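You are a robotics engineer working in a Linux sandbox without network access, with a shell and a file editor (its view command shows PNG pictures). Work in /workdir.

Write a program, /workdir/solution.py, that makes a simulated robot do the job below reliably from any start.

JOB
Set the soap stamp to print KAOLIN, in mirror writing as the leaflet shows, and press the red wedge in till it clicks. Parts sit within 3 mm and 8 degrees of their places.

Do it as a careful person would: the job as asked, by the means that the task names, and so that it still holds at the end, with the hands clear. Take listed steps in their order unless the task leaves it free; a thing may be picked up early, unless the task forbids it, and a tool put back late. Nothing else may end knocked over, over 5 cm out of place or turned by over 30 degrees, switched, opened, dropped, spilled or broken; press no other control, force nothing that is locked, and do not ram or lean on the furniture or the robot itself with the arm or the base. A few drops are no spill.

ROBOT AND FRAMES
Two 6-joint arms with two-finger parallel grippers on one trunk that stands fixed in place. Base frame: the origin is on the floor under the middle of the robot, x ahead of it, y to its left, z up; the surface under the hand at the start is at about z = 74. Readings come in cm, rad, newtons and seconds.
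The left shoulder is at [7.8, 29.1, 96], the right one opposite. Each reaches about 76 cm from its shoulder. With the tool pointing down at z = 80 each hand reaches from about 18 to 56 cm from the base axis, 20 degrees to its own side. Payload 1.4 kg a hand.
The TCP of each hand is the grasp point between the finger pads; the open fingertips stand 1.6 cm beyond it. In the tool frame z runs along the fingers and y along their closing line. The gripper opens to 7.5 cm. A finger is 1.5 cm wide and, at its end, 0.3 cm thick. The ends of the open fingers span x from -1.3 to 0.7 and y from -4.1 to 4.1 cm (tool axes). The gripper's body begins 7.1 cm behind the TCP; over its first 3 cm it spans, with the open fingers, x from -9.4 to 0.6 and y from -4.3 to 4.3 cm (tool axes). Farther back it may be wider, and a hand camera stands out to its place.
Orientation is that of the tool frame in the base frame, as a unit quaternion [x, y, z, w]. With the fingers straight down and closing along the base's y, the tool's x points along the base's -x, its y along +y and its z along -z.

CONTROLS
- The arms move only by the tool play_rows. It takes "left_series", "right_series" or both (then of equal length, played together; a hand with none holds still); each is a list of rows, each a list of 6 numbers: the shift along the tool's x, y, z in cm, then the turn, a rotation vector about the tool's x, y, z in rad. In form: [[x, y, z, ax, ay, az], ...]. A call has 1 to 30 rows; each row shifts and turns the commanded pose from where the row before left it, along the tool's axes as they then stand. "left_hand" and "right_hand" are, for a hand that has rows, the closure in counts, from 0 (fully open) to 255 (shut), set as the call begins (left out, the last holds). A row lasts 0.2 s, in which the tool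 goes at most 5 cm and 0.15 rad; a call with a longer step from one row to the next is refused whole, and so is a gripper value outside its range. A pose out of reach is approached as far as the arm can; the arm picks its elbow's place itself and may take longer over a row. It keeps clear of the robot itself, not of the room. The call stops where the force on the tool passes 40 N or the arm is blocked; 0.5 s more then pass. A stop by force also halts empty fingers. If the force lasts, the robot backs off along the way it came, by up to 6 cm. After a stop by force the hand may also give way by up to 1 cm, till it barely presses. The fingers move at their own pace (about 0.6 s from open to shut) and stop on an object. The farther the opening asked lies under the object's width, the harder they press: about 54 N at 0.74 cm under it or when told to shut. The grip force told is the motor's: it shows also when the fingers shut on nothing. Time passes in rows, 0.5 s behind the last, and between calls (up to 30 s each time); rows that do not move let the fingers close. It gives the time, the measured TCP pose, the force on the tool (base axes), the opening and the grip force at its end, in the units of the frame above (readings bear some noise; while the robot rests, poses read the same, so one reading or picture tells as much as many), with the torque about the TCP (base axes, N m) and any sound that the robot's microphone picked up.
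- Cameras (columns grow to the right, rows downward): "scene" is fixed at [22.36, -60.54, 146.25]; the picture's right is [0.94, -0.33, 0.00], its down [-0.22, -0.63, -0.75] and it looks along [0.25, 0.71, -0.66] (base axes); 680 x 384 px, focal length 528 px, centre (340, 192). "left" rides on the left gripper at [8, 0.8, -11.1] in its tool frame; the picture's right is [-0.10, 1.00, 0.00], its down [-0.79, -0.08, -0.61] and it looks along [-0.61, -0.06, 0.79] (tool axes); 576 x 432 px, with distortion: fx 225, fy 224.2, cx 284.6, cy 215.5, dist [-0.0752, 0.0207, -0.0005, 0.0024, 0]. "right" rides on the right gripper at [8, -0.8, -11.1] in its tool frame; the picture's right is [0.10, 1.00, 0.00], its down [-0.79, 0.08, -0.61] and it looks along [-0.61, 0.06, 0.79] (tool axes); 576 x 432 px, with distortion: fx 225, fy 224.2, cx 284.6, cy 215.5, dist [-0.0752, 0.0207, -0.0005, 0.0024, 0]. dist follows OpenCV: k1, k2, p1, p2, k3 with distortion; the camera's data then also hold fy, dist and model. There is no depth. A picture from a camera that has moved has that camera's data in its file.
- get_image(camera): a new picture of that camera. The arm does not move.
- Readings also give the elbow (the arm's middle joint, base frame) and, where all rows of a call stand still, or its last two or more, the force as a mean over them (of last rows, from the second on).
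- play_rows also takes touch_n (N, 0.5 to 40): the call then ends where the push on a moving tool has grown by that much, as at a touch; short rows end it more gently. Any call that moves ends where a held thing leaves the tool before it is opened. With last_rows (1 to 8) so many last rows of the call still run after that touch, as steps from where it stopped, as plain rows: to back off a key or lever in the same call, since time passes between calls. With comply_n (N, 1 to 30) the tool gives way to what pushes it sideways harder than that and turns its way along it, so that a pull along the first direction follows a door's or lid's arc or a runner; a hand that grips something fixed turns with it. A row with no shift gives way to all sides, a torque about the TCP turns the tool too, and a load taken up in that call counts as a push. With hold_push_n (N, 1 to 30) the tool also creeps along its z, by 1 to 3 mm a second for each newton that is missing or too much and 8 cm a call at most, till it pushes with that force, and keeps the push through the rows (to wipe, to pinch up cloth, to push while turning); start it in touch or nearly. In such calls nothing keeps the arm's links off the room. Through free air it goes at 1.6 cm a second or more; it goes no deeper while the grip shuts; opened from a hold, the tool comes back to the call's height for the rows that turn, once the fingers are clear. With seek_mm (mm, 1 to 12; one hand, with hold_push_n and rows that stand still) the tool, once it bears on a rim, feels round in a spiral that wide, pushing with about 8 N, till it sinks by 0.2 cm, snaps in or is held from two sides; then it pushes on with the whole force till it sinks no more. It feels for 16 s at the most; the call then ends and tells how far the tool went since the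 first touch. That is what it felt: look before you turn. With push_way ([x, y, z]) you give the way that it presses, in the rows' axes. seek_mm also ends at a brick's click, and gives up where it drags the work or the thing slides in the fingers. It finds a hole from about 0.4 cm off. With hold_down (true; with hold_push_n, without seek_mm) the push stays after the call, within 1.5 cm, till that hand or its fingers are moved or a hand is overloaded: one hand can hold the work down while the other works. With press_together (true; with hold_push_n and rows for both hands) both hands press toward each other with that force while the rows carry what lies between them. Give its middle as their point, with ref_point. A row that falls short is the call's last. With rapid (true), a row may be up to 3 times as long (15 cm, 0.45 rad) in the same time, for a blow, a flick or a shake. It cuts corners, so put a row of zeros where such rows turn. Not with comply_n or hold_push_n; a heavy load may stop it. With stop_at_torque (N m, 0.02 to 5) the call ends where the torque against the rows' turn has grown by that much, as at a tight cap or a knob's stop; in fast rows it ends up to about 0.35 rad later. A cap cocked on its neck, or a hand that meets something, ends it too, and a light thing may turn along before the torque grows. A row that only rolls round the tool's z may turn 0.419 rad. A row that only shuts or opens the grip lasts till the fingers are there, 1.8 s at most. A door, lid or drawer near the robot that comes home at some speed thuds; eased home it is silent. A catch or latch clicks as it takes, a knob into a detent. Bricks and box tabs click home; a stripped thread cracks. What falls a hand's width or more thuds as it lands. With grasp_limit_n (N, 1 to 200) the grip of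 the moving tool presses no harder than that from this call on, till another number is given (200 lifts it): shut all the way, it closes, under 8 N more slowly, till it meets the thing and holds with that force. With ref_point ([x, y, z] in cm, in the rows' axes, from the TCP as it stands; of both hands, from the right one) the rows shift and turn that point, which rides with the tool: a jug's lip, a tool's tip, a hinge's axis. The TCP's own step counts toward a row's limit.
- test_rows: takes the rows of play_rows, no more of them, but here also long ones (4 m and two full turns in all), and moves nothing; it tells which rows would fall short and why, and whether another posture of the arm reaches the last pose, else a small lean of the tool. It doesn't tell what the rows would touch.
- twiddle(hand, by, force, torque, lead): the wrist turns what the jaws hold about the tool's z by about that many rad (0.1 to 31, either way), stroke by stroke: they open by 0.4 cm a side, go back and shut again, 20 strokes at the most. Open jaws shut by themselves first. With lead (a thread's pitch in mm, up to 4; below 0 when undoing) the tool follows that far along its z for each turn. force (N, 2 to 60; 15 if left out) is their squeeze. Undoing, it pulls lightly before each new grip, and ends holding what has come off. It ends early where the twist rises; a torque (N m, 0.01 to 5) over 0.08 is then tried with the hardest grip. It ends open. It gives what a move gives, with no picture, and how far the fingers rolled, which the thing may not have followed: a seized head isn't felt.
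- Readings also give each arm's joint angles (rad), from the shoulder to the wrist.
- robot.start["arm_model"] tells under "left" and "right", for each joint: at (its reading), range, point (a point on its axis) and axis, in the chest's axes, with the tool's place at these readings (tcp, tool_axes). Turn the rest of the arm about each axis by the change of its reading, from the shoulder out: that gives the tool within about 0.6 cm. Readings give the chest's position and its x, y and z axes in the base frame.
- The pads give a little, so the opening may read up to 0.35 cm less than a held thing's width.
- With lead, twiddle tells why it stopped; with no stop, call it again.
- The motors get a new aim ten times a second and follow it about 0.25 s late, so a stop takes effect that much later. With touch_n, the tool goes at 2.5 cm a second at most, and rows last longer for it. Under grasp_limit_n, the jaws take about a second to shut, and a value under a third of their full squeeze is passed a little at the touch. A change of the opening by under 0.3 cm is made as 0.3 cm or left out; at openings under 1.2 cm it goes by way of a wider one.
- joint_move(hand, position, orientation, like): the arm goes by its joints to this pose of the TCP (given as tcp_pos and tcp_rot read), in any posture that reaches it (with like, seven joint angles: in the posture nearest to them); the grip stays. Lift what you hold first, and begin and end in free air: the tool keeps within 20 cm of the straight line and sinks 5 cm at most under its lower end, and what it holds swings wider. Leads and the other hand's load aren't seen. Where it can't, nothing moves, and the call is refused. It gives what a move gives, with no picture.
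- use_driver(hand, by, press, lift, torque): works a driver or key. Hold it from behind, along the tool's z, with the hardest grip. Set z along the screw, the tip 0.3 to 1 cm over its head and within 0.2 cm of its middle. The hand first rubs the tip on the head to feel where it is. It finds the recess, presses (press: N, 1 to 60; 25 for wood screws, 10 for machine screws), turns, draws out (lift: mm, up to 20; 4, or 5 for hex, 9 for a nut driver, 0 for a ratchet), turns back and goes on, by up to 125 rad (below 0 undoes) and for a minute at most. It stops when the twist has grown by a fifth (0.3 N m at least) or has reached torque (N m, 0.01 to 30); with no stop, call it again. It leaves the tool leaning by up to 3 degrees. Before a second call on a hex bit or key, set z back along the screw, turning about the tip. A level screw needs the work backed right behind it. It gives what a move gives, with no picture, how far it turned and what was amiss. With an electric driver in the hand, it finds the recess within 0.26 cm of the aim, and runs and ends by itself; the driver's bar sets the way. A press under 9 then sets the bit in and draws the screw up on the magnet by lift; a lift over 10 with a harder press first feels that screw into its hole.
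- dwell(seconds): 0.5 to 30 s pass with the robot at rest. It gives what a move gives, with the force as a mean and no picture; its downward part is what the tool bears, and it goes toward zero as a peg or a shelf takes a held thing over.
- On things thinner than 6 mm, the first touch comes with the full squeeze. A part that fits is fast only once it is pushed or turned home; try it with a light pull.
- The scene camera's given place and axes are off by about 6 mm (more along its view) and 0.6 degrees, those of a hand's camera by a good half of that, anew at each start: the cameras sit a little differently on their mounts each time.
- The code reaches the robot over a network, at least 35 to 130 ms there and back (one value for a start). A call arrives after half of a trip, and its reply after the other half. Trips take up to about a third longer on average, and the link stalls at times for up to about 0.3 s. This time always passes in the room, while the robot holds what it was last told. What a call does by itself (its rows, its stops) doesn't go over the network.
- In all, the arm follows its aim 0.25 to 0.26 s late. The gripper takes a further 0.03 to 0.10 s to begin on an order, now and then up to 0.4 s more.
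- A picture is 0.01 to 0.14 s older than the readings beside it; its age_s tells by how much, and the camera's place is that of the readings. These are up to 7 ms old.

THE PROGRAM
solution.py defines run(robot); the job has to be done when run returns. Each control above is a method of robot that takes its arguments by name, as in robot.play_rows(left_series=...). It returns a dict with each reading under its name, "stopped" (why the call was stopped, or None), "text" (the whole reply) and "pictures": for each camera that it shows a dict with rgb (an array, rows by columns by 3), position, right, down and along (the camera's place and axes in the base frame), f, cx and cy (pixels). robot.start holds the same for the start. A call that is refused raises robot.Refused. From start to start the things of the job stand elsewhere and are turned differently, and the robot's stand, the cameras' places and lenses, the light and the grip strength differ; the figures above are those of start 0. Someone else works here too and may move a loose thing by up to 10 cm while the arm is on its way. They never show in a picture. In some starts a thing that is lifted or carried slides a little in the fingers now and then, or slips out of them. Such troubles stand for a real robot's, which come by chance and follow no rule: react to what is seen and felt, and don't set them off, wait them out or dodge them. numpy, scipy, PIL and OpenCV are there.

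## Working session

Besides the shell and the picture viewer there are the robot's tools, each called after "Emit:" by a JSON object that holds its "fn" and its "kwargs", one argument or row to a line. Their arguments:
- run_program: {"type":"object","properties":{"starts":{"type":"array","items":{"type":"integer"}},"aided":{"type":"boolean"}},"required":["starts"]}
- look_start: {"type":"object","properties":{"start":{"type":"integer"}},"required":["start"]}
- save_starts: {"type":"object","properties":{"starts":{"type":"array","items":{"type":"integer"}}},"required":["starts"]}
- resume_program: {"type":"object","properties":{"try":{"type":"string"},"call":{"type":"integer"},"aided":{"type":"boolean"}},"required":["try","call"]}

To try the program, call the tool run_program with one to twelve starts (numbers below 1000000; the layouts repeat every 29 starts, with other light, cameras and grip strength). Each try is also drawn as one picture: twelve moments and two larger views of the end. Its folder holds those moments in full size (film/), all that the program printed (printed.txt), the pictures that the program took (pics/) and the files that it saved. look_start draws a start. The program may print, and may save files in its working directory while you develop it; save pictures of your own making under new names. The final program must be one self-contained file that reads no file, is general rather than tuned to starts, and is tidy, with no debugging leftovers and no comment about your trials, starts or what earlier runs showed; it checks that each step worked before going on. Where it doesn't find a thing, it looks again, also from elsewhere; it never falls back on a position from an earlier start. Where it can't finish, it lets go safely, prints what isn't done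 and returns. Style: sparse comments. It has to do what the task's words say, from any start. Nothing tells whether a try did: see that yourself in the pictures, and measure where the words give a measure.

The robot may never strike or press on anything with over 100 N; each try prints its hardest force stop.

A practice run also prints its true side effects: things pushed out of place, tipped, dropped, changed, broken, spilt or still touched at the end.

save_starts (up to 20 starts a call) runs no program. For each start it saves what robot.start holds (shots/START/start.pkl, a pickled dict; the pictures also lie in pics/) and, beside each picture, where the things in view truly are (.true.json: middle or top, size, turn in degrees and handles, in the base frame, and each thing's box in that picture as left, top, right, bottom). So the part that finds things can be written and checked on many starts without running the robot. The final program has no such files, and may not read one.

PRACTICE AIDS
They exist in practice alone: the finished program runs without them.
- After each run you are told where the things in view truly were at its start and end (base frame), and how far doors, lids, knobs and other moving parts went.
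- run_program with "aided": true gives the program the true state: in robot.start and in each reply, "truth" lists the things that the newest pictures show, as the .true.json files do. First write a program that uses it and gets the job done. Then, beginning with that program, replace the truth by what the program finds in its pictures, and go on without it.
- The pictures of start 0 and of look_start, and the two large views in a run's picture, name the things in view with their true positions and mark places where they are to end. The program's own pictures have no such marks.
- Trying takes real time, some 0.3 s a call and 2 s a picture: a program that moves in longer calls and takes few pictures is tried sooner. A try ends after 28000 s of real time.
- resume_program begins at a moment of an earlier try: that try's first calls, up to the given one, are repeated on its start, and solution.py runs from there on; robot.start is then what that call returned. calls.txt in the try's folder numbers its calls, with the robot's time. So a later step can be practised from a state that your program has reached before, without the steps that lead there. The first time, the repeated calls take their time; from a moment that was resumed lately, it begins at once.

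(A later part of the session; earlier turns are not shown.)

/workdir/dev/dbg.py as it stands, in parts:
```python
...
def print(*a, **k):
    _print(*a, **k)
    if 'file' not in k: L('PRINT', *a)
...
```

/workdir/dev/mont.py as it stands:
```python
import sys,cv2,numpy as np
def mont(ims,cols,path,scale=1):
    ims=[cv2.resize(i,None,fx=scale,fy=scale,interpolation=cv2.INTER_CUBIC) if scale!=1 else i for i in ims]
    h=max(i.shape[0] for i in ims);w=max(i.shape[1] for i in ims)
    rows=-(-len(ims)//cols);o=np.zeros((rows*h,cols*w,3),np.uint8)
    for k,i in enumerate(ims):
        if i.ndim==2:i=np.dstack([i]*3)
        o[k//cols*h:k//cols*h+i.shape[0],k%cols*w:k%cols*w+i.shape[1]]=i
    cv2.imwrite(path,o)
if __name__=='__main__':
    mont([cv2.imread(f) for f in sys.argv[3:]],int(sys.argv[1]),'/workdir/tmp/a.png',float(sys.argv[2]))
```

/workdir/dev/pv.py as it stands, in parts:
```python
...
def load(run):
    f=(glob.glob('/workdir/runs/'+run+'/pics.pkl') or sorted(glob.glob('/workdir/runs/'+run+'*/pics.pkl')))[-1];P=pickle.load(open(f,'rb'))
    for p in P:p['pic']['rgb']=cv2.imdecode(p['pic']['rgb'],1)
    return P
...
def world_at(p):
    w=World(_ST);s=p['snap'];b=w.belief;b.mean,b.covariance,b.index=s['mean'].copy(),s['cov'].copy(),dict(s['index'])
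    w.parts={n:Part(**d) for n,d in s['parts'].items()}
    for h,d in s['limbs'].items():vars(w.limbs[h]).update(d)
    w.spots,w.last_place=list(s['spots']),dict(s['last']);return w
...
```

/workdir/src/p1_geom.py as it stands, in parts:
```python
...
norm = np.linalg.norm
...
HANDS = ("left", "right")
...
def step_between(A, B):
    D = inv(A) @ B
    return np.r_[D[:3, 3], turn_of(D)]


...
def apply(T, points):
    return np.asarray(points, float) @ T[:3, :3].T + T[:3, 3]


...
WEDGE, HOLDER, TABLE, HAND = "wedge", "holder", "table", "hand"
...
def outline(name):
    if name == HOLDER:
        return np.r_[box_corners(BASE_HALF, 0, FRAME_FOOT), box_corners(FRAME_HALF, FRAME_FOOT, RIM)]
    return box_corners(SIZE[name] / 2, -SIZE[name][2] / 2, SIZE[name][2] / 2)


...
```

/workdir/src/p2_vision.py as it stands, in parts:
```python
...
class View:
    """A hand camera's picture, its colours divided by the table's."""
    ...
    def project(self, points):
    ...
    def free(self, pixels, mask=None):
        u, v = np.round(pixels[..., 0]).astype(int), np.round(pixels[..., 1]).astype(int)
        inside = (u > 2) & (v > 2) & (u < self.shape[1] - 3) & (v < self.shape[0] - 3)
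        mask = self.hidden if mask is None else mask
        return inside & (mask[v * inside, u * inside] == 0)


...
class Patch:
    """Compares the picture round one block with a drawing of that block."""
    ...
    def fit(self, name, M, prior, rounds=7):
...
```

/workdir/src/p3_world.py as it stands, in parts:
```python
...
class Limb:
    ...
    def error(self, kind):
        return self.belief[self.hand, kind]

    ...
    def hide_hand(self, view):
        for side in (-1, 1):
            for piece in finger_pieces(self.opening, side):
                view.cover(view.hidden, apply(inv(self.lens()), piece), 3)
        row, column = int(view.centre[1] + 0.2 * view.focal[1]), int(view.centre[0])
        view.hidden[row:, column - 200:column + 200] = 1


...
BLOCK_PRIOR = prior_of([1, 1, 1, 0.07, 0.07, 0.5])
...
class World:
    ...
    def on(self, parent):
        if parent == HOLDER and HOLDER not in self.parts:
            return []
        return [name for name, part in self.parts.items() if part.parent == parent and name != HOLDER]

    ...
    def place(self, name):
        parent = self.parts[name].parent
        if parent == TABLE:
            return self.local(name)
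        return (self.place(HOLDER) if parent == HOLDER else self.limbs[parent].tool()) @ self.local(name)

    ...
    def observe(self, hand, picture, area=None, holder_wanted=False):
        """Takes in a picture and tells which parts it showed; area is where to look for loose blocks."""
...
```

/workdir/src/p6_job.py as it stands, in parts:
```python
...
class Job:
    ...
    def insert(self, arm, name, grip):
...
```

```bash
cd /workdir && cat src/p6_job.py; cat dev/pv.py dev/dbg.py dev/sm.py
```

```text
# ---------------------------------------------------------------- the job

HOVER, GAP, SHOVE = RIM - FLOOR + 0.3, 0.65, 0.7
ASIDES = ((0, 0), (-0.15, 0), (-0.15, 0.18), (-0.15, -0.18), (-0.3, 0), (0.1, 0))
HOLDER_WEIGHT = 5.3
MOST_MOVES, MOST_SETBACKS, MOST_HOLDER_MOVES = 24, 10, 4


class Job:
    def __init__(self, robot):
        self.robot = robot
        self.world = World(robot.start)
        self.planner = Planner(self.world)
        self.arms = {hand: Arm(robot, limb) for hand, limb in self.world.limbs.items()}
        self.busy, self.holder_moves = None, 0

    # ---- looking and travelling

    def look(self, arm, around=None, half=8.0, holder_wanted=False):
        picture = self.robot.get_image(camera=arm.hand)["pictures"][arm.hand]
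        area = None if around is None else (np.array(around[:2]), np.broadcast_to(half, 2))
        return self.world.observe(arm.hand, picture, area, holder_wanted)

    def travel(self, arm, T):
        if self.planner.hemmed_in(arm.limb):
            arm.rise(3)
        waypoints = self.planner.route(arm.limb, arm.limb.joints_for(T))
        if waypoints is None:
            raise Setback("no clear way")
        arm.drive(waypoints, 3.5, pause=1)

    def arrive(self, arm, T, sense=1):
        self.travel(arm, raised(T, 1.5))
        arm.approach(T, sense=sense)

    def park(self):
        if self.busy:
            self.travel(self.busy, high_pose(self.busy.hand, *PARK))
            self.busy = None

    def take(self, hand):
        if self.busy is not self.arms[hand]:
            self.park()
            self.busy = self.arms[hand]
        return self.busy

    def survey(self):
        for hand, arm in self.arms.items():
            self.world.observe(hand, self.robot.start["pictures"][hand], WORK_AREA, True)
            arm.regain(0)
            arm.drive([arm.limb.joints_for(high_pose(hand, *PARK))], 3.5)
        for hand, arm in self.arms.items():
            for entry in SURVEY:
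                arm.drive([arm.limb.joints_for(high_pose(hand, *entry))], 3.5, pause=1)
                self.look(arm, *WORK_AREA, True)
            arm.drive([arm.limb.joints_for(high_pose(hand, *PARK))], 3.5)

    def inspect(self, xy, distance, bearing=None, half=12.0):
        """Looks at a place with whichever hand sees it best; tells which parts showed, or None if neither can."""
        loaded = [hand for hand in HANDS if self.world.on(hand)]
        views = {hand: self.planner.viewpoint(hand, np.array([*xy, TABLE_Z + 1.5]), distance, bearing)
                 for hand in loaded or HANDS}
        hand = max(views, key=lambda hand: views[hand][0] + (self.arms[hand] is self.busy))
        if views[hand][1] is None:
            return None
        arm = self.take(hand)
        self.arrive(arm, views[hand][1])
        return self.look(arm, xy, half, True)

    def examine(self, name, xy):
        """Looks at a thing from three sides, to tell whether it is this part and how it lies."""
        world, sightings = self.world, []
        for bearing in (0, 1.7, -1.7):
            seen = self.inspect(xy, 19, bearing, 6.0)
            if seen is None:
                continue
            near = [other for other in seen if other != HOLDER and norm(world.place(other)[:2, 3] - xy) < 2]
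            if set(near) - {WEDGE} or (near and name != WEDGE):
                return
            if not sightings:
                spots = [world.place(name)[:2, 3]] if name in world.parts else [s for s in world.spots if norm(s - xy) < 2]
                if not spots:
                    return
                xy = spots[0]
            sightings.append(world.sighting(self.busy.limb))
        if sightings and not world.see_fallen(name, xy, sightings) and name in world.parts:
            world.forget(name)

    def search(self, name):
        """Looks round where the part was last, then over the whole table."""
        world = self.world
        if name in world.parts:
            return
        last = world.last_place.get(name, WORK_AREA[0])
        grid = sorted(product((32, 47, 60), (-16, 0, 16, 30)), key=lambda xy: norm(xy - last))
        examined = []
        for xy in [last] * (name in world.last_place) + [np.array(xy, float) for xy in grid]:
            self.inspect(xy, 30, half=16.0)
            if name == WEDGE and name in world.parts and name in world.last_place:
                self.examine(name, world.place(name)[:2, 3])
            for spot in sorted(world.strays(), key=lambda spot: norm(spot - xy)):
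                if name in world.parts or name == HOLDER or norm(spot - xy) > 14:
                    break
                if all(norm(spot - old) > 2.5 for old in examined):
                    examined.append(spot)
                    self.examine(name, spot)
            if name in world.parts:
                return
        raise Lost(f"the {name} isn't to be found")

    # ---- handling

    def pick(self, name, grip):
        world, arm = self.world, self.take(grip.hand)
        planned = world.place(name)

        def target():
            return world.place(name) @ grip.tool

        def check(shown):
            if not shown:
                if name in world.parts:
                    world.forget(name)
                raise Setback(f"the {name} isn't where it was")
            moved = step_between(planned, flipped_like(name, world.place(name), planned))
            if norm(moved[:3]) > 1.5 or norm(moved[3:]) > 0.2:
                raise Setback(f"the {name} has moved")

        arm.open_to(grip.width + OPEN_BY)
        self.arrive(arm, raised(target(), LOOK_RISE))
        check(name in self.look(arm, planned[:3, 3], 7.0) or world.track(arm.limb, name, TABLE if upright(planned) else HAND))
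        for _ in range(4):
            arm.approach(raised(target(), 2.0))
            self.look(arm)
            check(world.track(arm.limb, name, HAND))
            miss = inv(target())[:3, :3] @ (arm.limb.tool() - raised(target(), 2.0))[:3, 3]
            if np.all(abs(miss) < (0.17, 0.3, 0.2)):
                break
        arm.line(raised(target(), 2.0), target())
        if arm.limb.tool()[2, 3] > target()[2, 3] + 0.5:
            raise Setback(f"the fingers met something over the {name}")
        arm.squeeze()
        if not SIZE[name].min() - 0.3 < arm.limb.opening < grip.width + 0.2:
            arm.open_to(grip.width + OPEN_BY)
            world.forget(name)
            raise Setback(f"the fingers missed the {name}")
        world.attach(arm.limb, name)
        arm.rise(LOOK_RISE)
        return arm

    def has_slid(self, name, grip):
        held = self.world.local(name)
        slid = step_between(flipped_like(name, inv(grip.tool), held), held)
        return norm(slid[:3]) > 0.7 or norm(slid[3:]) > 0.25

    def release(self, arm, name, parent, width):
        self.world.detach(name, parent)
        arm.open_to(width + OPEN_BY)
        arm.rise(LOOK_RISE)

    def set_down(self, arm, name, grip):
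        world = self.world

        def target():
            T = grip.goal @ grip.tool
            return raised(T, lowest(name, grip.goal) - lowest(name, T @ world.local(name)))

        self.arrive(arm, raised(target(), LOOK_RISE))
        self.look(arm, grip.goal[:3, 3])
        if self.has_slid(name, grip):
            raise Setback(f"the {name} has slid in the fingers")
        arm.approach(raised(target(), 1.5))
        arm.line(raised(target(), 1.5), raised(target(), -0.15))
        self.release(arm, name, TABLE, grip.width)

    def insert(self, arm, name, grip):
        world = self.world
        gap = world.row_excess(name) / 2 + 0.07 if name == WEDGE else world.row_excess(name) + GAP
        hover, asides = HOVER + 0.3 * (name == WEDGE), list(ASIDES)
        arm.clicked = False

        def target(along, height):
            place = pose(np.add((along, 0, height), (*asides[0], 0))) @ slot(name)
            return world.place(HOLDER) @ place @ grip.goal @ inv(world.local(name))

        def miss():
            """How far the block's foot is from its place."""
            foot = apply(inv(world.place(HOLDER)) @ world.place(name), -SIZE[name][2] / 2 * UP)
            return foot - (slot(name)[0, 3], 0, FLOOR) - (*asides[0], 0)

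        def look(in_view=False):
            seen = self.look(arm)
            if (in_view and name not in seen) or self.has_slid(name, grip):
                raise Setback(f"the {name} doesn't sit right in the fingers")
            for last in ORDER[:ORDER.index(name)][-1:] * (HOLDER in seen):
                world.see_seated(arm.limb, last)
            return HOLDER in seen

        sense = np.sign(arm.limb.joints_for(target(0, 0))[0] - arm.limb.joints_for(target(1, 0))[0])
        self.arrive(arm, target(gap, SLOT_RISE), sense)
        if not look(True):
            self.find_holder_again()
            self.arrive(arm, target(gap, SLOT_RISE), sense)
            look()
        for slack in np.linspace(0.1, 0.2, 12):
            arm.approach(target(gap, hover), sense=sense)
            if not look() and world.holder_due:
                self.find_holder_again()
                self.arrive(arm, target(gap, SLOT_RISE), sense)
            elif abs(miss()[1]) < slack and abs(miss()[0] - gap) < slack + (0.05 if name == WEDGE else 0.12):
                arm.line(target(gap, hover), target(gap, 0.1))
                world.belief.loosen(HOLDER, NUDGED / 3)
                if miss()[2] < 0.55:
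                    break
                asides.append(asides.pop(0))
        else:
            raise Setback(f"the {name} doesn't go into the channel")
        if name != WEDGE:
            arm.line(target(gap, 0.1), target(-SHOVE, max(miss()[2], 0.1)), 0.25)
        self.leave_in_row(arm, name, grip)

    def leave_in_row(self, arm, name, grip):
        self.world.belief.loosen(HOLDER, NUDGED)
        self.release(arm, name, HOLDER, grip.width)

    def unseated(self, letters):
        """Which of these letters don't show in the row, from here or from above."""
        seen = self.look(self.busy)
        for bearing in (None, 0, 1.5, -1.5, "done"):
            if HOLDER in seen:
                letters = [name for name in letters if not self.world.see_seated(self.busy.limb, name)]
            if not letters or bearing == "done":
                return letters
            seen = self.inspect(self.world.place(HOLDER)[:2, 3], 24, bearing) or ()

    def find_holder_again(self):
        """Looks at the holder from above; any plan is void if it has moved."""
        before = self.world.place(HOLDER)
        if HOLDER not in (self.inspect(before[:2, 3], 28) or ()):
            self.world.forget(HOLDER)
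            raise Setback("the holder isn't where it was")
        moved = step_between(before, self.world.place(HOLDER))
        if norm(moved[:3]) > 1.5 or norm(moved[3:]) > 0.2:
            raise Setback("the holder has moved")

    def grip_at_holder(self, hand, tool, width, force):
        """Closes the fingers at this pose in the holder; tells whether they hold a thing of this width."""
        world, arm = self.world, self.take(hand)

        def target(height=0.0):
            return raised(world.place(HOLDER) @ tool, height)

        arm.open_to(width + OPEN_BY)
        self.arrive(arm, target(SLOT_RISE))
        if HOLDER not in self.look(arm):
            self.find_holder_again()
            self.arrive(self.take(hand), target(SLOT_RISE))
        for _ in range(4):
            arm.approach(target(1.6))
            self.look(arm)
            if np.all(abs(step_between(target(1.6), arm.limb.tool())[:2]) < (0.2, 0.12)):
                break
        arm.line(target(1.6), target())
        if arm.limb.tool()[2, 3] > target(0.45)[2, 3]:
            raise Setback("the fingers met something at the holder")
        arm.squeeze(force)
        if abs(arm.limb.opening - width + 0.1) < 0.25:
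            return True
        arm.open_to(width + OPEN_BY)
        return False

    def grip_in_row(self, name, force):
        """Takes hold of a part that stands in the channel."""
        world = self.world
        grip = best_of(self.planner.insertions(name, world.place(HOLDER)))
        if grip is None:
            raise Setback(f"the {name} can't be reached in the holder")
        tool = pose((world.excess(name), 0, 0.25)) @ slot(name) @ grip.tool
        if not self.grip_at_holder(grip.hand, tool, grip.width, force):
            world.forget(name)
            raise Setback(f"the {name} doesn't stand in the channel")
        return self.busy, grip

    def move_holder(self):
        """Carries the holder to a handier place; tells whether there was a way to."""
        world = self.world
        grip = self.planner.carrying() if self.holder_moves < MOST_HOLDER_MOVES else None
        if grip is None:
            return False
        self.holder_moves += 1
        if not self.grip_at_holder(grip.hand, grip.tool, grip.width, 200):
            raise Setback("the fingers missed the holder")
        arm, A, B = self.busy, world.place(HOLDER) @ grip.tool, grip.goal @ grip.tool
        load = HOLDER_WEIGHT, apply(inv(grip.tool), RIM / 2 * UP)
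        try:
            arm.line(A, raised(A, CARRY_RISE), load=load)
            arm.line(raised(A, CARRY_RISE), raised(B, CARRY_RISE), 0.8, load=load)
            arm.line(raised(B, CARRY_RISE), raised(B, 3), load=load)
            arm.line(raised(B, 3), B, 0.3)
        finally:
            if arm.command is None:
                arm.regain(0)
                arm.rise(B[2, 3] - arm.limb.tool()[2, 3] if arm.limb.opening > 0.3 else 0)
            world.put(HOLDER, TABLE, resting(HOLDER, arm.limb.tool() @ inv(grip.tool)), ON_TABLE)
            arm.open_to(grip.width + OPEN_BY)
            arm.rise(LOOK_RISE)
        self.find_holder_again()
        return True

    def close_up(self, name):
        arm, grip = self.grip_in_row(name, GRIP_FORCE)
        T = arm.limb.tool(arm.goal, arm.lean[0])
        arm.line(T, pose(-(self.world.excess(name) + SHOVE) * self.world.place(HOLDER)[:3, 0]) @ T, 0.25)
        self.leave_in_row(arm, name, grip)

    def set_part(self, name):
        world = self.world
        for wanted in (HOLDER, name):
            self.search(wanted)
        if world.parts[name].parent == TABLE:
            if not self.planner.handy(world.place(HOLDER), TILTS[:5]) and self.move_holder():
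                return False
            grip, straight = self.planner.next_move(name)
            if grip is None:
                self.move_holder()
                raise Setback(f"the {name} can't be gripped")
            (self.insert if straight else self.set_down)(self.pick(name, grip), name, grip)
        elif name != WEDGE and self.unseated([name]):
            world.forget(name)
            raise Setback(f"the {name} isn't in the channel")
        elif world.excess(name) > (0.3 if name == ORDER[-2] else 0.7):
            self.close_up(name)
        else:
            return True
        return False

    def lock(self):
        """Sets the wedge and pushes it home, held by its sides so that it can't tip."""
        if not self.set_part(WEDGE):
            return False
        if not self.busy.clicked:
            arm, grip = self.grip_in_row(WEDGE, 200)
            arm.press(grip.width + OPEN_BY)
            self.leave_in_row(arm, WEDGE, grip)
            if not arm.clicked:
                raise Setback("the wedge didn't click")
        return True

    def recover(self):
        """Gets the busy hand free and empty."""
        arm, world = self.busy, self.world
        if arm is None:
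            return
        if arm.command is None:
            arm.regain(2.5)
        elif arm.limb.tool()[2, 3] < TABLE_Z + 6:
            arm.rise(3)
        for name in world.on(arm.hand):
            if arm.limb.opening < 0.7:
                world.forget(name)
                arm.open_to(4)
                continue
            grip = self.planner.unloading(arm.limb, name)
            if grip is None:
                raise Setback(f"the {name} can't be set down")
            self.set_down(arm, name, grip)

    def persist(self, step, *arguments):
        """Repeats a step until it tells that it is done."""
        setbacks = 0
        for _ in range(MOST_MOVES):
            self.planner.whim = 0.15 * max(setbacks - 1, 0)
            try:
                self.recover()
                if step(*arguments):
                    return True
            except (Setback, self.robot.Refused) as trouble:
                print("Setback:", trouble)
                setbacks += 5 if isinstance(trouble, Lost) else 1
                if setbacks >= MOST_SETBACKS:
                    break
        return False

    def withdraw(self):
        self.park()
        return True

    def proofread(self):
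        wrong = self.unseated(list(LETTERS))
        if wrong:
            print("Not done: these letters don't show in their places:", *wrong)
        else:
            print("Done: the stamp reads KAOLIN in mirror writing, and the wedge has clicked.")
        return True

    def run(self):
        self.survey()
        for k, name in enumerate(LETTERS):
            if not self.persist(self.set_part, name):
                print("Not done: the wedge, and the letters", *LETTERS[k:])
                break
        else:
            if self.persist(self.lock):
                self.persist(self.proofread)
            else:
                print("Not done: the letters are set, but the wedge hasn't clicked.")
        if not self.persist(self.withdraw):
            print("Not done: a hand isn't clear.")


def run(robot):
    Job(robot).run()
from lib import *
def load(run):
    f=(glob.glob('/workdir/runs/'+run+'/pics.pkl') or sorted(glob.glob('/workdir/runs/'+run+'*/pics.pkl')))[-1];P=pickle.load(open(f,'rb'))
    for p in P:p['pic']['rgb']=cv2.imdecode(p['pic']['rgb'],1)
    return P
def draw(p,k,crop=None,z=1):
    v=View(p['pic']);im=cv2.resize(p['pic']['rgb'][...,::-1],None,fx=z,fy=z,interpolation=cv2.INTER_CUBIC)
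    for n,M in p['exp'].items():
        c=apply(M,outline(n))
        if c[:,2].min()<2:continue
        for u in (v.project(c)+.5)*z-.5:cv2.circle(im,tuple(np.round(np.clip(u,-9999,9999)).astype(int)),1,(0,255,0),-1)
    if crop:im=im[crop[1]*z:crop[3]*z,crop[0]*z:crop[2]*z].copy()
    cv2.putText(im,str(k),(3,20),0,.7,(255,255,0),2);return im
_ST=pickle.load(open('/workdir/shots/0/start.pkl','rb'))
def world_at(p):
    w=World(_ST);s=p['snap'];b=w.belief;b.mean,b.covariance,b.index=s['mean'].copy(),s['cov'].copy(),dict(s['index'])
    w.parts={n:Part(**d) for n,d in s['parts'].items()}
    for h,d in s['limbs'].items():vars(w.limbs[h]).update(d)
    w.spots,w.last_place=list(s['spots']),dict(s['last']);return w
def loud(least=0):
    up=Belief.update
    def upd(s,keys,residual,noise,*a,**k):
        i=np.concatenate([s.index[key] for key in keys]);mean=s.mean[i]
        def at(x):s.mean[i]=x;return residual()
        H,r=jacobian(at,mean),at(mean);S=H@s.covariance[np.ix_(i,i)]@H.T+noise;c=r@np.linalg.solve(S,r)
        if c>least:print('   ',[k for k in keys if isinstance(k,str)],'chi %.0f'%c,r,'sd',np.sqrt(np.diag(S)))
        return up(s,keys,residual,noise,*a,**k)
    Belief.update=upd
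def redo(p):
    w=world_at(p);return w,w.observe(p['hand'],p['pic'],p['area'],p['wanted'])
if __name__=='__main__':
    P=load(sys.argv[1]);ks=eval(sys.argv[2]);full=len(sys.argv)>3
    mont([draw(P[k],k) if full else draw(P[k],k,(185,90,385,270),2) for k in ks],min(len(ks),3 if full else 4),'tmp/a.png',.8)
def replay(P,upto):
    "world after picture upto, with the clutter map"
    clutter=Clutter()
    for p in P[:upto+1]:
        if p['area'] is None and p is not P[upto]:continue
        w=world_at(p);w.clutter=clutter;w.observe(p['hand'],p['pic'],p['area'],p['wanted'])
    return w
def cmap(w,z=4):
    c=w.clutter;c.distance(np.zeros((1,3)));h=(c.distances==0).sum(-1)
    im=cv2.applyColorMap(np.clip(h*12,0,255).astype(np.uint8),cv2.COLORMAP_JET)[::-1,::-1];im=cv2.resize(im,None,fx=z,fy=z,interpolation=0)
    px=lambda xy:(int((c.SHAPE[1]-1-(xy[1]-c.ORIGIN[1])+.5)*z),int((c.SHAPE[0]-1-(xy[0]-c.ORIGIN[0])+.5)*z))
    for n in w.on(TABLE):cv2.putText(im,n[0],(px(w.place(n)[:2,3])[0]-4,px(w.place(n)[:2,3])[1]+4),0,.4,(255,255,255),1)
    if HOLDER in w.parts:cv2.polylines(im,[np.array([px(p) for p in apply(w.place(HOLDER),outline(HOLDER)[:4])])],True,(255,255,255))
    for s in w.strays():cv2.circle(im,px(s),4,(255,0,255),1)
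    return im[:,60:-40]


# ---- debugging harness
import pickle, time, traceback
np.set_printoptions(precision=2, suppress=True, linewidth=200)
LOGF = open('log.txt', 'w')
DBG = dict(truth={}, pics=[], n=0, t=0)
def L(*a):
    print('%5.0f' % DBG['t'], *a, file=LOGF, flush=True)
def short(n): return 'wedge' if 'wedge' in n else 'holder' if n == 'stamp holder' else n.split()[1].upper() if n.startswith('letter') else None
def wrapm(cls, name, before=None, after=None):
    f = getattr(cls, name)
    def g(self, *a, **k):
        if before: before(self, *a, **k)
        r = f(self, *a, **k)
        if after: after(self, r, *a, **k)
        return r
    setattr(cls, name, g)
class Spy:
    def __init__(s, r): s.r = r; s.start = r.start; s.Refused = r.Refused; s.note(r.start)
    def note(s, o):
        DBG['t'] = o.get('time_s', DBG['t'])
        for t in o.get('truth') or []:
            if short(t['name']): DBG['truth'][short(t['name'])] = t
    def __getattr__(s, n):
        def f(**k):
            o = getattr(s.r, n)(**k); DBG['n'] += 1; s.note(o)
            DBG['F'] = max(DBG.get('F', 0), *[o.get(h + '_wrist_force', [0] * 3)[2] for h in HANDS])
            ex = [l for l in o.get('text', '').split('\n') if not l.startswith(('left_', 'right_', 'time', 'chest', 'truth')) and 'joints allow' not in l]
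            if ex and n != 'get_image': L('  TEXT', DBG['n'], n, ex)
            return o
        return f
def trel(name):
    t, h = DBG['truth'].get(name), DBG['truth'].get(HOLDER)
    if not t or not h or name not in ORDER: return ''
    H = pose((*h['centre'][:2], 74)) @ spin(deg(h['yaw']))
    return 'TRUE %s yaw %.0f tilt %s' % (apply(inv(H), t['centre']) - slot(name)[:3, 3], (t['yaw'] - h['yaw'] + 90) % 180 - 90, t['tilt'])
def _snap(w, *a, **k):
    DBG['snap'] = dict(mean=w.belief.mean.copy(), cov=w.belief.covariance.astype(np.float64), index=dict(w.belief.index), parts={n: dict(vars(p)) for n, p in w.parts.items()},
        limbs={h: {k: v for k, v in vars(l).items() if k != 'belief'} for h, l in w.limbs.items()}, spots=list(w.spots), last=dict(w.last_place))
def _obs(w, r, hand, picture, area=None, holder_wanted=False):
    k = len(DBG['pics']); limb = w.limbs[hand]
    exp = {n: w.expected(limb, n) for n in w.on(TABLE) + w.on(HOLDER) + w.on(hand) + [HOLDER] * (HOLDER in w.parts)}
    DBG['pics'].append(dict(hand=hand, pic={**picture, 'rgb': cv2.imencode('.png', picture['rgb'])[1]}, exp=exp, parents={n: p.parent for n, p in w.parts.items()}, opening=limb.opening, sense=limb.sense, area=area, wanted=holder_wanted, lens=limb.lens(), camera=limb.camera(), truth=dict(DBG['truth']), call=DBG['n'], snap=DBG['snap']))
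    s = ''
    for n in w.on(hand):
        s += ' grip %s' % (w.belief[n] * [1, 1, 1, 57, 57, 57])[[0, 2, 4]]
        if HOLDER in r and n in ORDER:
            R = inv(w.place(HOLDER) @ slot(n)) @ w.place(n); R = flipped_like(n, R, np.eye(4))
            s += ' rel %s %s %s' % (R[:3, 3], np.degrees(turn_of(R)).round(), trel(n))
    L('  pic', k, hand[0], ''.join(sorted(n[0] for n in r)), ' '.join(DBG.pop('w', [])), s)
wrapm(World, 'observe', before=_snap, after=_obs)
def _w(w, r, limb, name, fit):
    if not r or name == HOLDER or w.parts[name].parent != TABLE or fit.cost > .15: DBG.setdefault('w', []).append('%s:%.2f%s' % (name[0], fit.cost, '' if r else '!'))
wrapm(World, 'weigh', after=_w)
def _tr(w, r, limb, name, *a):
    L('  track', name, bool(r), ' '.join(DBG.pop('w', [])), *((w.belief[name][:3], trel(name)) if name in w.on(HOLDER) else ()))
wrapm(World, 'track', after=_tr)
wrapm(World, 'see_seated', after=lambda w, r, limb, name: L('  seated', name, bool(r), w.belief[name][:2], trel(name)))
def _err(a): return (forward(a.limb.base, a.limb.joints) - forward(a.limb.base, a.goal))[:3, 3]
wrapm(Arm, 'approach', after=lambda a, r, *x, **k: L('  approach', _err(a), 'bias', (a.bias * 1e3).round().astype(int)))
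wrapm(Arm, 'line', after=lambda a, r, A, B, *x, **k: L('  line', (B - A)[:3, 3].round(1), 'err', _err(a), 'F', a.reply[a.hand + '_wrist_force']))
wrapm(Arm, 'squeeze', after=lambda a, r, *x: L('  squeeze', a.limb.opening, a.reply[a.hand + '_grasp_force']))
wrapm(Arm, 'press', after=lambda a, r, *x: L('  press', '%.0f' % DBG.get('F', 0), a.clicked, a.limb.tool()[:3, 3], a.reply[a.hand + '_wrist_force'], trel(WEDGE)))
def _mv(p, r, name):
    g = r[0]
    if g:
        T = p.world.place(name) @ g.tool
        L('PLAN', name, 'call', DBG['n'], 'straight' if r[1] else 'stage %s up %.1f>%.1f' % (g.goal[:2, 3], p.world.place(name)[2, 2], g.goal[2, 2]), g.hand, 'tilt %.0f' % np.degrees(np.arctan2(-T[2, 0], -T[2, 2])), 'merit %.1f' % g.merit, 'at', T[:2, 3], 'q', p.world.limbs[g.hand].joints_for(T))
wrapm(Planner, 'next_move', after=_mv)
wrapm(Job, 'inspect', before=lambda j, xy, *a, **k: L(' inspect', xy, a))
def _fall(w, r, name, xy, sightings):
    t = DBG['truth'].get(name, {})
    L('  FALLEN', name, r, *((w.place(name)[:3, 3], 'z', w.place(name)[:3, 2], 'x', w.place(name)[:3, 0]) if r else ()), 'TRUE', t.get('centre'), t.get('yaw'), t.get('tilt'))
    DBG['pics'][-1]['fallen'] = (name, xy, len(sightings))
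wrapm(World, 'see_fallen', after=_fall)
_print = print
def print(*a, **k):
    _print(*a, **k)
    if 'file' not in k: L('PRINT', *a)
_run = run
def run(robot):
    t = time.process_time()
    try:
        _run(Spy(robot))
    except Exception:
        print(traceback.format_exc()[-900:])
    pickle.dump(DBG['pics'], open('pics.pkl', 'wb'))
    print('calls', DBG['n'], 'pics', len(DBG['pics']), 'time', DBG['t'], 'cpu %.0f' % (time.process_time() - t))
import sys,glob,re
for d in sorted(glob.glob('/workdir/runs/'+sys.argv[1]+'*'),key=lambda d:int(d.split('start')[1])):
    L=open(d+'/log.txt').read().split('\n');o=[];last=''
    for i,l in enumerate(L):
        if 'PLAN' in l:
            w=l.split();o.append('%s%s%s%s'%(w[2][0],'>' if 'straight' in l else '~' if 'up 1.0' in l else '^',re.search('(left|right)',l)[0][0],re.search(r'tilt (\S+)',l)[1]))
        if 'FALLEN' in l:o.append('F'+l.split()[3][0])
        if 'left the tool' in l and 'TEXT' in l:o.append('[SLIP after '+L[i-1].split()[1]+' '+re.search(r'row \d+',l)[0]+']')
        elif 'PRINT' in l and 'left the tool' not in l:o.append('{%s:%s}'%(l.split()[0],l.split('PRINT')[1].replace('Setback: the ','').strip()[:34]))
        if ' press ' in l:o.append('P'+l.split()[2]+l.split()[3][0])
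    print(d.split('start')[1],' '.join(o))
```

```bash
cd /workdir && ls runs | tail -30 && cat dev/x10.py dev/x6.py dev/hov.py && cat > tmp/b.py <<'E'
import sys;sys.path.insert(0,'dev')
from pv import *
for run in ['036_start48','033_start12','033_start11','033_start16','033_start27']:
    P=load(run)
    for p in (P[3],P[7]):
        im=p['pic']['rgb'].astype(np.float32)
        Y=im@[.299,.587,.114];Cr=im[...,0]-Y
        o=[]
        for ch in (Y,Cr):
            d=(ch-cv2.GaussianBlur(ch,(0,0),3))[60:200,200:380]
            d=np.clip(d,-8,8)
            o.append([d.std()]+[np.corrcoef(d[:,k:].ravel(),d[:,:-k].ravel())[0,1] for k in (1,2)])
        print(run,p['hand'],np.round(o,2).tolist())
E
python3 tmp/b.py
```

```text
027_start10
027_start2
027_start4
027_start5
027_start9
028_start9
029_start11
029_start13
029_start14
029_start19
029_start3
029_start6
029_start7
029_start8
030_start14
031_start14
032_start14
033_start11
033_start12
033_start16
033_start19
033_start27
034_start17
034_start18
034_start21
034_start22
034_start41
034_start48
035_start48
036_start48
from pv import *
for run,name in eval(sys.argv[1]):
    P=load(run);w=replay(P,len(P)-1);pl=Planner(w)
    for h,l in w.limbs.items():
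        l.joints=l.joints_for(high_pose(h,*PARK));l.read_pose=high_pose(h,*PARK)
    M=w.place(name);H=w.place(HOLDER)
    print(run,name,M[:3,3],np.degrees(heading(M)).round(),'up',M[2,2].round(2),'holder',H[:2,3],np.degrees(heading(H)).round(),'strays',w.strays())
    boxes={h:pl.boxes(h,[name]) for h in HANDS}
    print(' ins',[(g.hand[0],round(g.merit,1)) for g in pl.insertions(name,H)])
    print(' places',pl.free_places(name,M[:2,3]))
    for hand,q in product(HANDS,range(4)):
        s=''
        for tilt in deg([-12,0,10,20,30,38,44,50,56]):
            g=grip_on(hand,name,M,level_heading(M)+q*np.pi/2,tilt,.9);T=M@g.tool;limb=w.limbs[hand]
            poses=np.array([raised(T,h) for h in (6.5,2.5,0)]);room=joint_room(limb.joints_for(poses))
            b=hand_balls(round(g.width+OPEN_BY,1));pts=(b[:,:3]@poses[:,:3,:3].transpose(0,2,1)+poses[:,None,:3,3]).reshape(-1,3);r=np.tile(b[:,3],3)
            s+=' %4.1f/%4.1f/%4.1f |'%(room,(box_distances(boxes[hand],pts)-r).min(),(w.clutter.distance(pts)-np.maximum(r,.6)).min()) if room>-.5 else '      -        |'
        if '/' in s:print('  ',hand[0],'%4.0f'%np.degrees(wrap(level_heading(M)+q*np.pi/2)),s)
from pv import *
o=[]
for run,ks in eval(sys.argv[1]):
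  P=load(run)
  for i in ks:
    p=P[i];held=[n for n,q in p['parents'].items() if q==p['hand']]
    n=held[0];v=View(p['pic']);w=world_at(p);limb=w.limbs[p['hand']];M=w.expected(limb,n);T=inv(p['lens'])
    pt=Patch(v,n,M,16,np.zeros_like(v.hidden),HAND);f=pt.fit(n,M,HELD_PRIOR,10)
    A,B=inv(T)@M,inv(T)@f.pose@step(f.offset)
    print(run,i,n,'%.2f'%f.cost,(B-A)[:3,3].round(2),np.degrees(turn_of(B@inv(A))).round(1),np.sqrt(np.diag(inv(f.information))))
    L=pt.layers(n,f.pose);b,c,u=pt.explain(n,L,pt.open);im=np.hstack([pt.image,pt.paint(L,b,c)])
    o.append(cv2.resize(show(im*1.3),(400,240),interpolation=cv2.INTER_CUBIC))
if o:mont(o,3,'tmp/a.png')
import sys; sys.path.insert(0,'dev')
from lib import *
import re
np.set_printoptions(precision=2,suppress=True,linewidth=200)
rows=[]
for d in sorted(sum([glob.glob('runs/'+a+'*') for a in sys.argv[1:]],[])):
    try:P=pickle.load(open(d+'/pics.pkl','rb'))
    except Exception: continue
    first={}
    for l in open(d+'/log.txt'):
        m=re.search(r'pic (\d+) .* rel \[(.*?)\] \[.*TRUE \[(.*?)\]',l)
        if not m:continue
        k=int(m[1]);a,b=np.array(m[2].split(),float),np.array(m[3].split(),float)
        if not(.6<b[2]<1.7 and abs(b[0])<1.5 and abs(b[1])<.6):continue
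        p=P[k];n=[n for n,q in p['parents'].items() if q==p['hand']][0]
        cam=inv(p['exp'][n])[:3,3];camh=inv(p['exp'][HOLDER])[:3,3]-slot(n)[:3,3]
        first.setdefault(n,[]).append(np.r_[a-b,np.degrees(np.arctan2(camh[0],camh[2]))])
    for n,v in first.items():rows.append((d.split('/')[1],n,np.mean(v[:3],0)))
for n in ORDER:
    for s in (1,-1):
        v=np.array([r[2] for r in rows if r[1]==n and r[2][3]*s>0])
        if len(v):print(n,s,len(v),'mean',v.mean(0),'sd',v.std(0),'x',np.sort(v[:,0])[[0,-1]])
for r in rows:
    if r[1]==WEDGE:print(r)
036_start48 left [[3.46, 0.91, 0.77], [0.92, 0.81, 0.65]]
036_start48 right [[3.21, 0.86, 0.67], [0.93, 0.71, 0.47]]
033_start12 left [[3.12, 0.86, 0.69], [0.81, 0.67, 0.42]]
033_start12 right [[2.88, 0.85, 0.64], [0.75, 0.63, 0.38]]
033_start11 left [[3.61, 0.89, 0.71], [1.26, 0.85, 0.66]]
033_start11 right [[3.56, 0.82, 0.59], [1.37, 0.8, 0.58]]
033_start16 left [[3.56, 0.88, 0.71], [1.33, 0.88, 0.72]]
033_start16 right [[3.43, 0.8, 0.53], [1.23, 0.78, 0.52]]
033_start27 left [[3.43, 0.87, 0.71], [0.96, 0.78, 0.56]]
033_start27 right [[2.8, 0.9, 0.72], [0.7, 0.71, 0.52]]
```

```bash
cd /workdir && cat > tmp/b.py <<'E'
import sys;sys.path.insert(0,'dev')
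from pv import *
for run in ['036_start48','033_start12']:
    P=load(run)
    for p in (P[3],P[7]):
        im=p['pic']['rgb'].astype(np.float32)
        Y=im@[.299,.587,.114];Cr=im[...,0]-Y
        for ch in (Y,Cr):
            d=np.clip(abs(np.diff(ch,axis=1)),0,4).mean(0)[:560]
            print(run,p['hand'],d.reshape(-1,16).mean(0).round(2))
E
python3 tmp/b.py
```

```text
036_start48 left [1.3  1.31 1.31 1.32 1.32 1.33 1.34 1.34 1.33 1.33 1.34 1.33 1.29 1.3  1.31 1.31]
036_start48 left [0.47 0.48 0.46 0.47 0.48 0.48 0.47 0.48 0.5  0.5  0.49 0.48 0.48 0.48 0.47 0.48]
036_start48 right [1.74 1.73 1.73 1.69 1.7  1.69 1.68 1.68 1.7  1.69 1.69 1.68 1.69 1.68 1.71 1.73]
036_start48 right [0.68 0.67 0.66 0.65 0.66 0.66 0.65 0.64 0.64 0.64 0.63 0.64 0.65 0.63 0.65 0.66]
033_start12 left [1.43 1.42 1.44 1.45 1.47 1.44 1.44 1.45 1.43 1.44 1.43 1.45 1.42 1.43 1.43 1.43]
033_start12 left [0.54 0.54 0.54 0.56 0.57 0.56 0.55 0.55 0.55 0.54 0.55 0.54 0.54 0.54 0.54 0.54]
033_start12 right [1.57 1.6  1.6  1.61 1.61 1.61 1.59 1.58 1.55 1.58 1.57 1.59 1.59 1.56 1.58 1.56]
033_start12 right [0.59 0.6  0.61 0.62 0.63 0.62 0.6  0.58 0.57 0.57 0.58 0.58 0.58 0.59 0.58 0.57]
```

```bash
cd /workdir && cat > dev/x11.py <<'E'
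from pv import *
import lib
G=Patch.fit.__globals__
def cases(run):
    P=load(run);o=[]
    for k,p in enumerate(P):
        if k<10:continue
        for n,q in p['parents'].items():
            if q!=TABLE or n==HOLDER:continue
            M=p['exp'][n];W=p['camera']@M
            if norm(M[:3,3])>24 or W[2,2]<.9:continue
            w=world_at(p);limb=w.limbs[p['hand']];v=View(p['pic']);limb.opening=p['opening'];limb.hide_hand(v)
            if w.on(p['hand']):continue
            if not v.free(v.project(apply(M,outline(n)))).all():continue
            o.append((k,p['hand'],n,v,M))
    return o
if __name__=='__main__':
  base_paint=Patch.paint
  for run in sys.argv[1:]:
    C=cases(run)
    for hand in HANDS:
      cs=[c for c in C if c[1]==hand][:10]
      if not cs:continue
      print(run,hand,len(cs),''.join(c[2][0] for c in cs))
      for sl in (.45,.57,.7,.85):
        s=''
        for sc in (0,.7,1.0,1.3):
            G['BLUR']=sl
            def paint(layers,backdrop,colours):
                im=base_paint(layers,backdrop,colours)
                if not sc:return im
                y=im@np.float32([.299,.587,.114]);c=im-y[...,None]
                return y[...,None]+cv2.GaussianBlur(c,(0,0),sc)
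            Patch.paint=staticmethod(paint)
            t=[];tl=[]
            for k,h,n,v,M in cs:
                f=Patch(v,n,M,7,v.hidden).fit(n,M,BLOCK_PRIOR);t.append(np.log(f.total));tl.append(norm((step_between(M,f.pose)+f.offset)[3:5]))
            s+='  %.0f/%.3f'%(np.exp(np.mean(t)),np.mean(tl))
        print('   ',sl,s)
E
python3 dev/x11.py 036_start48 033_start12 033_start11 033_start16 033_start27
```

```text
036_start48 left 10 EEEONATLON
    0.45   538/0.016  460/0.017  438/0.018  439/0.018
    0.57   415/0.015  362/0.017  352/0.018  358/0.019
    0.7   358/0.018  331/0.020  328/0.021  336/0.022
    0.85   361/0.020  348/0.022  349/0.023  358/0.024
036_start48 right 9 EwwwwwEEE
    0.45   393/0.061  328/0.058  314/0.056  320/0.055
    0.57   285/0.048  242/0.039  232/0.036  242/0.035
    0.7   221/0.032  193/0.029  188/0.027  199/0.027
    0.85   190/0.027  171/0.024  171/0.024  184/0.023
033_start12 left 10 INEAINEINE
    0.45   569/0.012  543/0.012  551/0.012  574/0.012
    0.57   596/0.011  585/0.012  595/0.012  617/0.013
    0.7   652/0.012  649/0.013  660/0.013  682/0.014
    0.85   723/0.013  724/0.013  737/0.013  758/0.013
033_start11 left 10 OANwIOANwI
    0.45   380/0.025  318/0.021  310/0.020  329/0.020
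    0.57   325/0.019  282/0.017  279/0.017  300/0.016
    0.7   305/0.017  278/0.016  281/0.016  302/0.016
    0.85   312/0.017  300/0.018  307/0.018  331/0.019
033_start11 right 10 ALIEAIEALE
    0.45   414/0.017  375/0.015  372/0.014  385/0.014
    0.57   370/0.013  347/0.013  348/0.013  362/0.012
    0.7   368/0.014  355/0.014  359/0.015  375/0.014
    0.85   404/0.016  399/0.016  406/0.017  422/0.017
033_start16 left 10 NNNATATKwK
    0.45   458/0.022  398/0.022  384/0.022  402/0.022
    0.57   381/0.016  344/0.017  341/0.017  358/0.018
    0.7   360/0.015  337/0.016  340/0.017  359/0.018
    0.85   382/0.016  373/0.017  379/0.018  399/0.020
033_start16 right 10 KILNKILNOI
    0.45   504/0.020  465/0.020  463/0.020  479/0.019
    0.57   451/0.017  426/0.017  428/0.017  444/0.017
    0.7   447/0.018  434/0.018  440/0.018  456/0.018
    0.85   487/0.018  483/0.018  492/0.019  509/0.019
033_start27 left 10 NANANAIOIO
    0.45   552/0.018  517/0.020  524/0.019  546/0.018
    0.57   565/0.019  555/0.018  565/0.018  588/0.017
    0.7   620/0.017  622/0.017  634/0.017  657/0.017
    0.85   695/0.016  702/0.017  716/0.018  738/0.018
033_start27 right 3 KKK
    0.45   190/0.054  174/0.053  167/0.057  174/0.054
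    0.57   150/0.046  140/0.041  139/0.040  142/0.040
    0.7   129/0.035  125/0.033  125/0.034  129/0.032
    0.85   129/0.029  126/0.029  131/0.024  137/0.021
```

```bash
cd /workdir && cat > tmp/b.py <<'E'
import sys;sys.path.insert(0,'dev')
from x11 import *
base_paint=Patch.paint
def paint(layers,backdrop,colours):
    im=base_paint(layers,backdrop,colours)
    y=im@np.float32([.299,.587,.114]);c=im-y[...,None]
    return y[...,None]+cv2.GaussianBlur(c,(0,0),.8)
Patch.paint=staticmethod(paint)
B=np.arange(.4,1.11,.1)
for run in ['036_start48','033_start12','033_start27']:
  P=load(run)
  for hand in HANDS:
    o=[]
    for k,p in enumerate(P):
        if k<6 or p['hand']!=hand:continue
        for n,q in p['parents'].items():
            if q!=TABLE or n==HOLDER:continue
            M=p['exp'][n];W=p['camera']@M
            if norm(M[:3,3])>36 or W[2,2]<.9 or len(o)>45:continue
            w=world_at(p);limb=w.limbs[p['hand']];v=View(p['pic']);limb.opening=p['opening'];limb.hide_hand(v)
            if w.on(p['hand']) or not v.free(v.project(apply(M,outline(n)))).all():continue
            G['BLUR']=.6;pt=Patch(v,n,M,7,v.hidden);f=pt.fit(n,M,BLOCK_PRIOR)
            if f.cost>.2:continue
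            t=[]
            for b in B:G['BLUR']=b;t.append(pt.fit(n,f.pose,BLOCK_PRIOR,3).total)
            o.append((round(norm(M[:3,3])),n[0],B[np.argmin(t)],round(norm(v.project(M[:3,3])-v.centre))))
    print(run,hand,' '.join('%d%s:%.1f(%d)'%x for x in sorted(o)[::2]))
E
python3 tmp/b.py
```

```text
036_start48 left 14E:0.7(164) 15E:0.7(171) 15O:0.7(80) 17N:0.6(42) 17T:0.6(176) 18A:0.7(100) 18O:0.7(152) 19A:0.8(132) 19N:0.7(67) 19T:0.6(181) 21A:0.8(126) 23L:0.8(112) 25w:0.9(110) 26L:0.8(176) 28L:0.8(163) 28O:0.8(133) 29N:0.7(108) 29T:0.8(182) 31I:0.7(118) 33I:0.8(74) 33N:0.7(234) 34E:0.6(83) 35K:0.7(186)
036_start48 right 17w:0.8(38) 20w:0.9(60) 20w:1.1(47) 22E:0.8(228) 23E:0.8(216) 27E:0.9(119) 31w:0.9(75) 32w:1.1(77) 35I:0.8(163) 36E:0.9(89)
033_start12 left 13E:0.4(136) 16A:0.4(50) 16I:0.4(48) 16L:0.4(43) 16N:0.4(47) 16T:0.4(150) 17I:0.4(81) 18A:0.4(87) 19A:0.4(66) 19I:0.4(70) 19K:0.4(229) 19N:0.4(74) 19T:0.4(152) 20E:0.4(177) 21E:0.4(88) 21E:0.4(206) 22A:0.4(122) 25E:0.4(176) 25K:0.4(124) 27K:0.4(116) 28w:0.4(207) 30I:0.4(209) 32E:0.4(109)
033_start12 right 
033_start27 left 13A:0.4(166) 15A:0.4(180) 16A:0.4(44) 16N:0.4(46) 17E:0.4(137) 17I:0.4(40) 17L:0.4(90) 18N:0.4(69) 19I:0.4(69) 19O:0.4(76) 20O:0.4(107) 22O:0.4(114) 23I:0.4(255) 26A:0.4(195) 26L:0.4(280) 26O:0.4(141) 27A:0.4(188) 27E:0.4(114) 28E:0.4(99) 30T:0.4(121) 32w:0.4(24) 33w:0.4(154) 35w:0.4(149)
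033_start27 right 16K:0.8(28) 27K:0.9(122) 29E:0.9(135) 33w:0.9(114)
```

```bash
cd /workdir && cp -r src tmp/src_before_blur && cat dev/ed.py dev/lib.py && cat > dev/x12.py <<'E'
from pv import *
R=[]
for run in sys.argv[1:]:
    P=load(run);w=world_at(P[0]);seen=0
    for l in w.limbs.values():l.blurs=[]
    for k,p in enumerate(P):
        if any(q!=TABLE for q in p['parents'].values()):break
        l=w.limbs[p['hand']];l.sense=p['sense'];l.opening=p['opening']
        seen+=len(w.observe(p['hand'],p['pic'],p['area'],p['wanted']))
    T=p['truth'];e=[norm(w.place(n)[:2,3]-T[n]['centre'][:2]) for n in w.parts if n in T] or [0]
    r=np.r_[w.limbs['left'].error('range'),w.limbs['right'].error('range')]*1e3;R.append(r)
    print(run,k,'seen',seen,'parts',len(w.parts),'range',r.round(),'err %.2f'%np.median(e),[(round(np.median(l.blurs),2),len(l.blurs)) for l in w.limbs.values() if l.blurs])
R=np.array(R).reshape(-1,2);print(R.mean(0),R.std(0))
E
RUNS="036_start48 033_start12 033_start11 033_start16 033_start27 033_start19 029_start13 029_start14 029_start3 029_start6 029_start7 029_start8"; time python3 dev/x12.py $RUNS
```

```text
def sub(f,a,b,n=1):
    f='/workdir/src/'+[x for x in __import__('os').listdir('/workdir/src') if x.startswith(f)][0];s=open(f).read()
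    assert s.count(a)>=1,('missing',f,a[:60]);assert n!=1 or s.count(a)==1,('many',a[:60]);open(f,'w').write(s.replace(a,b))
def between(f,a,b,new):
    f='/workdir/src/'+[x for x in __import__('os').listdir('/workdir/src') if x.startswith(f)][0];s=open(f).read()
    assert s.count(a)==1,('start',s.count(a),a);i=s.index(a);j=s.index(b,i+1) if b else len(s);open(f,'w').write(s[:i]+new+s[j:])
import glob,pickle,sys,time,json
sys.path.insert(0,'/workdir/dev')
from mont import mont
for _f in sorted(glob.glob('/workdir/src/p*.py')): exec(compile(open(_f).read(),_f,'exec'))
np.set_printoptions(precision=3,suppress=True,linewidth=170)
def short(n): return 'wedge' if 'wedge' in n else 'holder' if n=='stamp holder' else n.split()[1].upper() if n.startswith('letter') else None
def truth_poses(tr):
    o={}
    for t in tr or []:
        n=short(t['name'])
        if n:o[n]=pose([*t['centre'][:2],74 if n=='holder' else 74+SIZE[n][2]/2])@spin(deg(t['yaw']))
    return o
def show(im): return np.clip(im*np.array([185,155,110.]),0,255).astype(np.uint8)[...,::-1]
def pics(pat):
    for f in sorted(glob.glob('/workdir/runs/'+pat+'/log.pkl')):
        for i,l in enumerate(pickle.load(open(f,'rb'))['pics']):
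            if l['cam']!='scene': l['run']=f.split('/')[-2];l['i']=i;yield l
def tcp(st,h): return pose(st[h+'_tcp_pos'],Rotation.from_quat(st[h+'_tcp_rot']).as_matrix())
def starts():
    for k in range(29): yield k,pickle.load(open(f'/workdir/shots/{k}/start.pkl','rb'))
def mask_hand(v,T,w):
    M=inv(v.read_pose)@T
    for s in(-1,1):
        for p in finger_pieces(w,s): v.cover(v.hidden,apply(M,p),4)
    v.hidden[int(v.centre[1])+45:,90:490]=1
036_start48 21 seen 70 parts 10 range [-17.   4.  -4.   3.] err 0.22 []
033_start12 16 seen 47 parts 10 range [-2. -9.  0. -7.] err 0.48 []
033_start11 12 seen 59 parts 10 range [-2. -5.  5. -1.] err 0.16 []
033_start16 13 seen 40 parts 10 range [  2. -12.  16.  -7.] err 1.32 []
033_start27 13 seen 45 parts 10 range [ 7. -6. -2. -1.] err 0.28 []
033_start19 24 seen 72 parts 10 range [-19.  -2.  -6.  -1.] err 0.33 []
029_start13 12 seen 42 parts 10 range [ 1. -8.  2. -4.] err 0.14 []
029_start14 12 seen 51 parts 10 range [-1. -7.  6. -2.] err 0.46 []
029_start3 15 seen 45 parts 9 range [ 4. -5. 10. -4.] err 0.44 []
029_start6 12 seen 53 parts 10 range [ 3. -4.  2. -3.] err 1.00 []
029_start7 12 seen 55 parts 10 range [ 3. -9.  1. -2.] err 0.41 []
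029_start8 12 seen 41 parts 10 range [  3.  -5.   2. -10.] err 0.93 []
[ 0.626 -4.512] [7.235 3.789]
real	2m27.161s
user	3m36.684s
sys	0m0.367s
```

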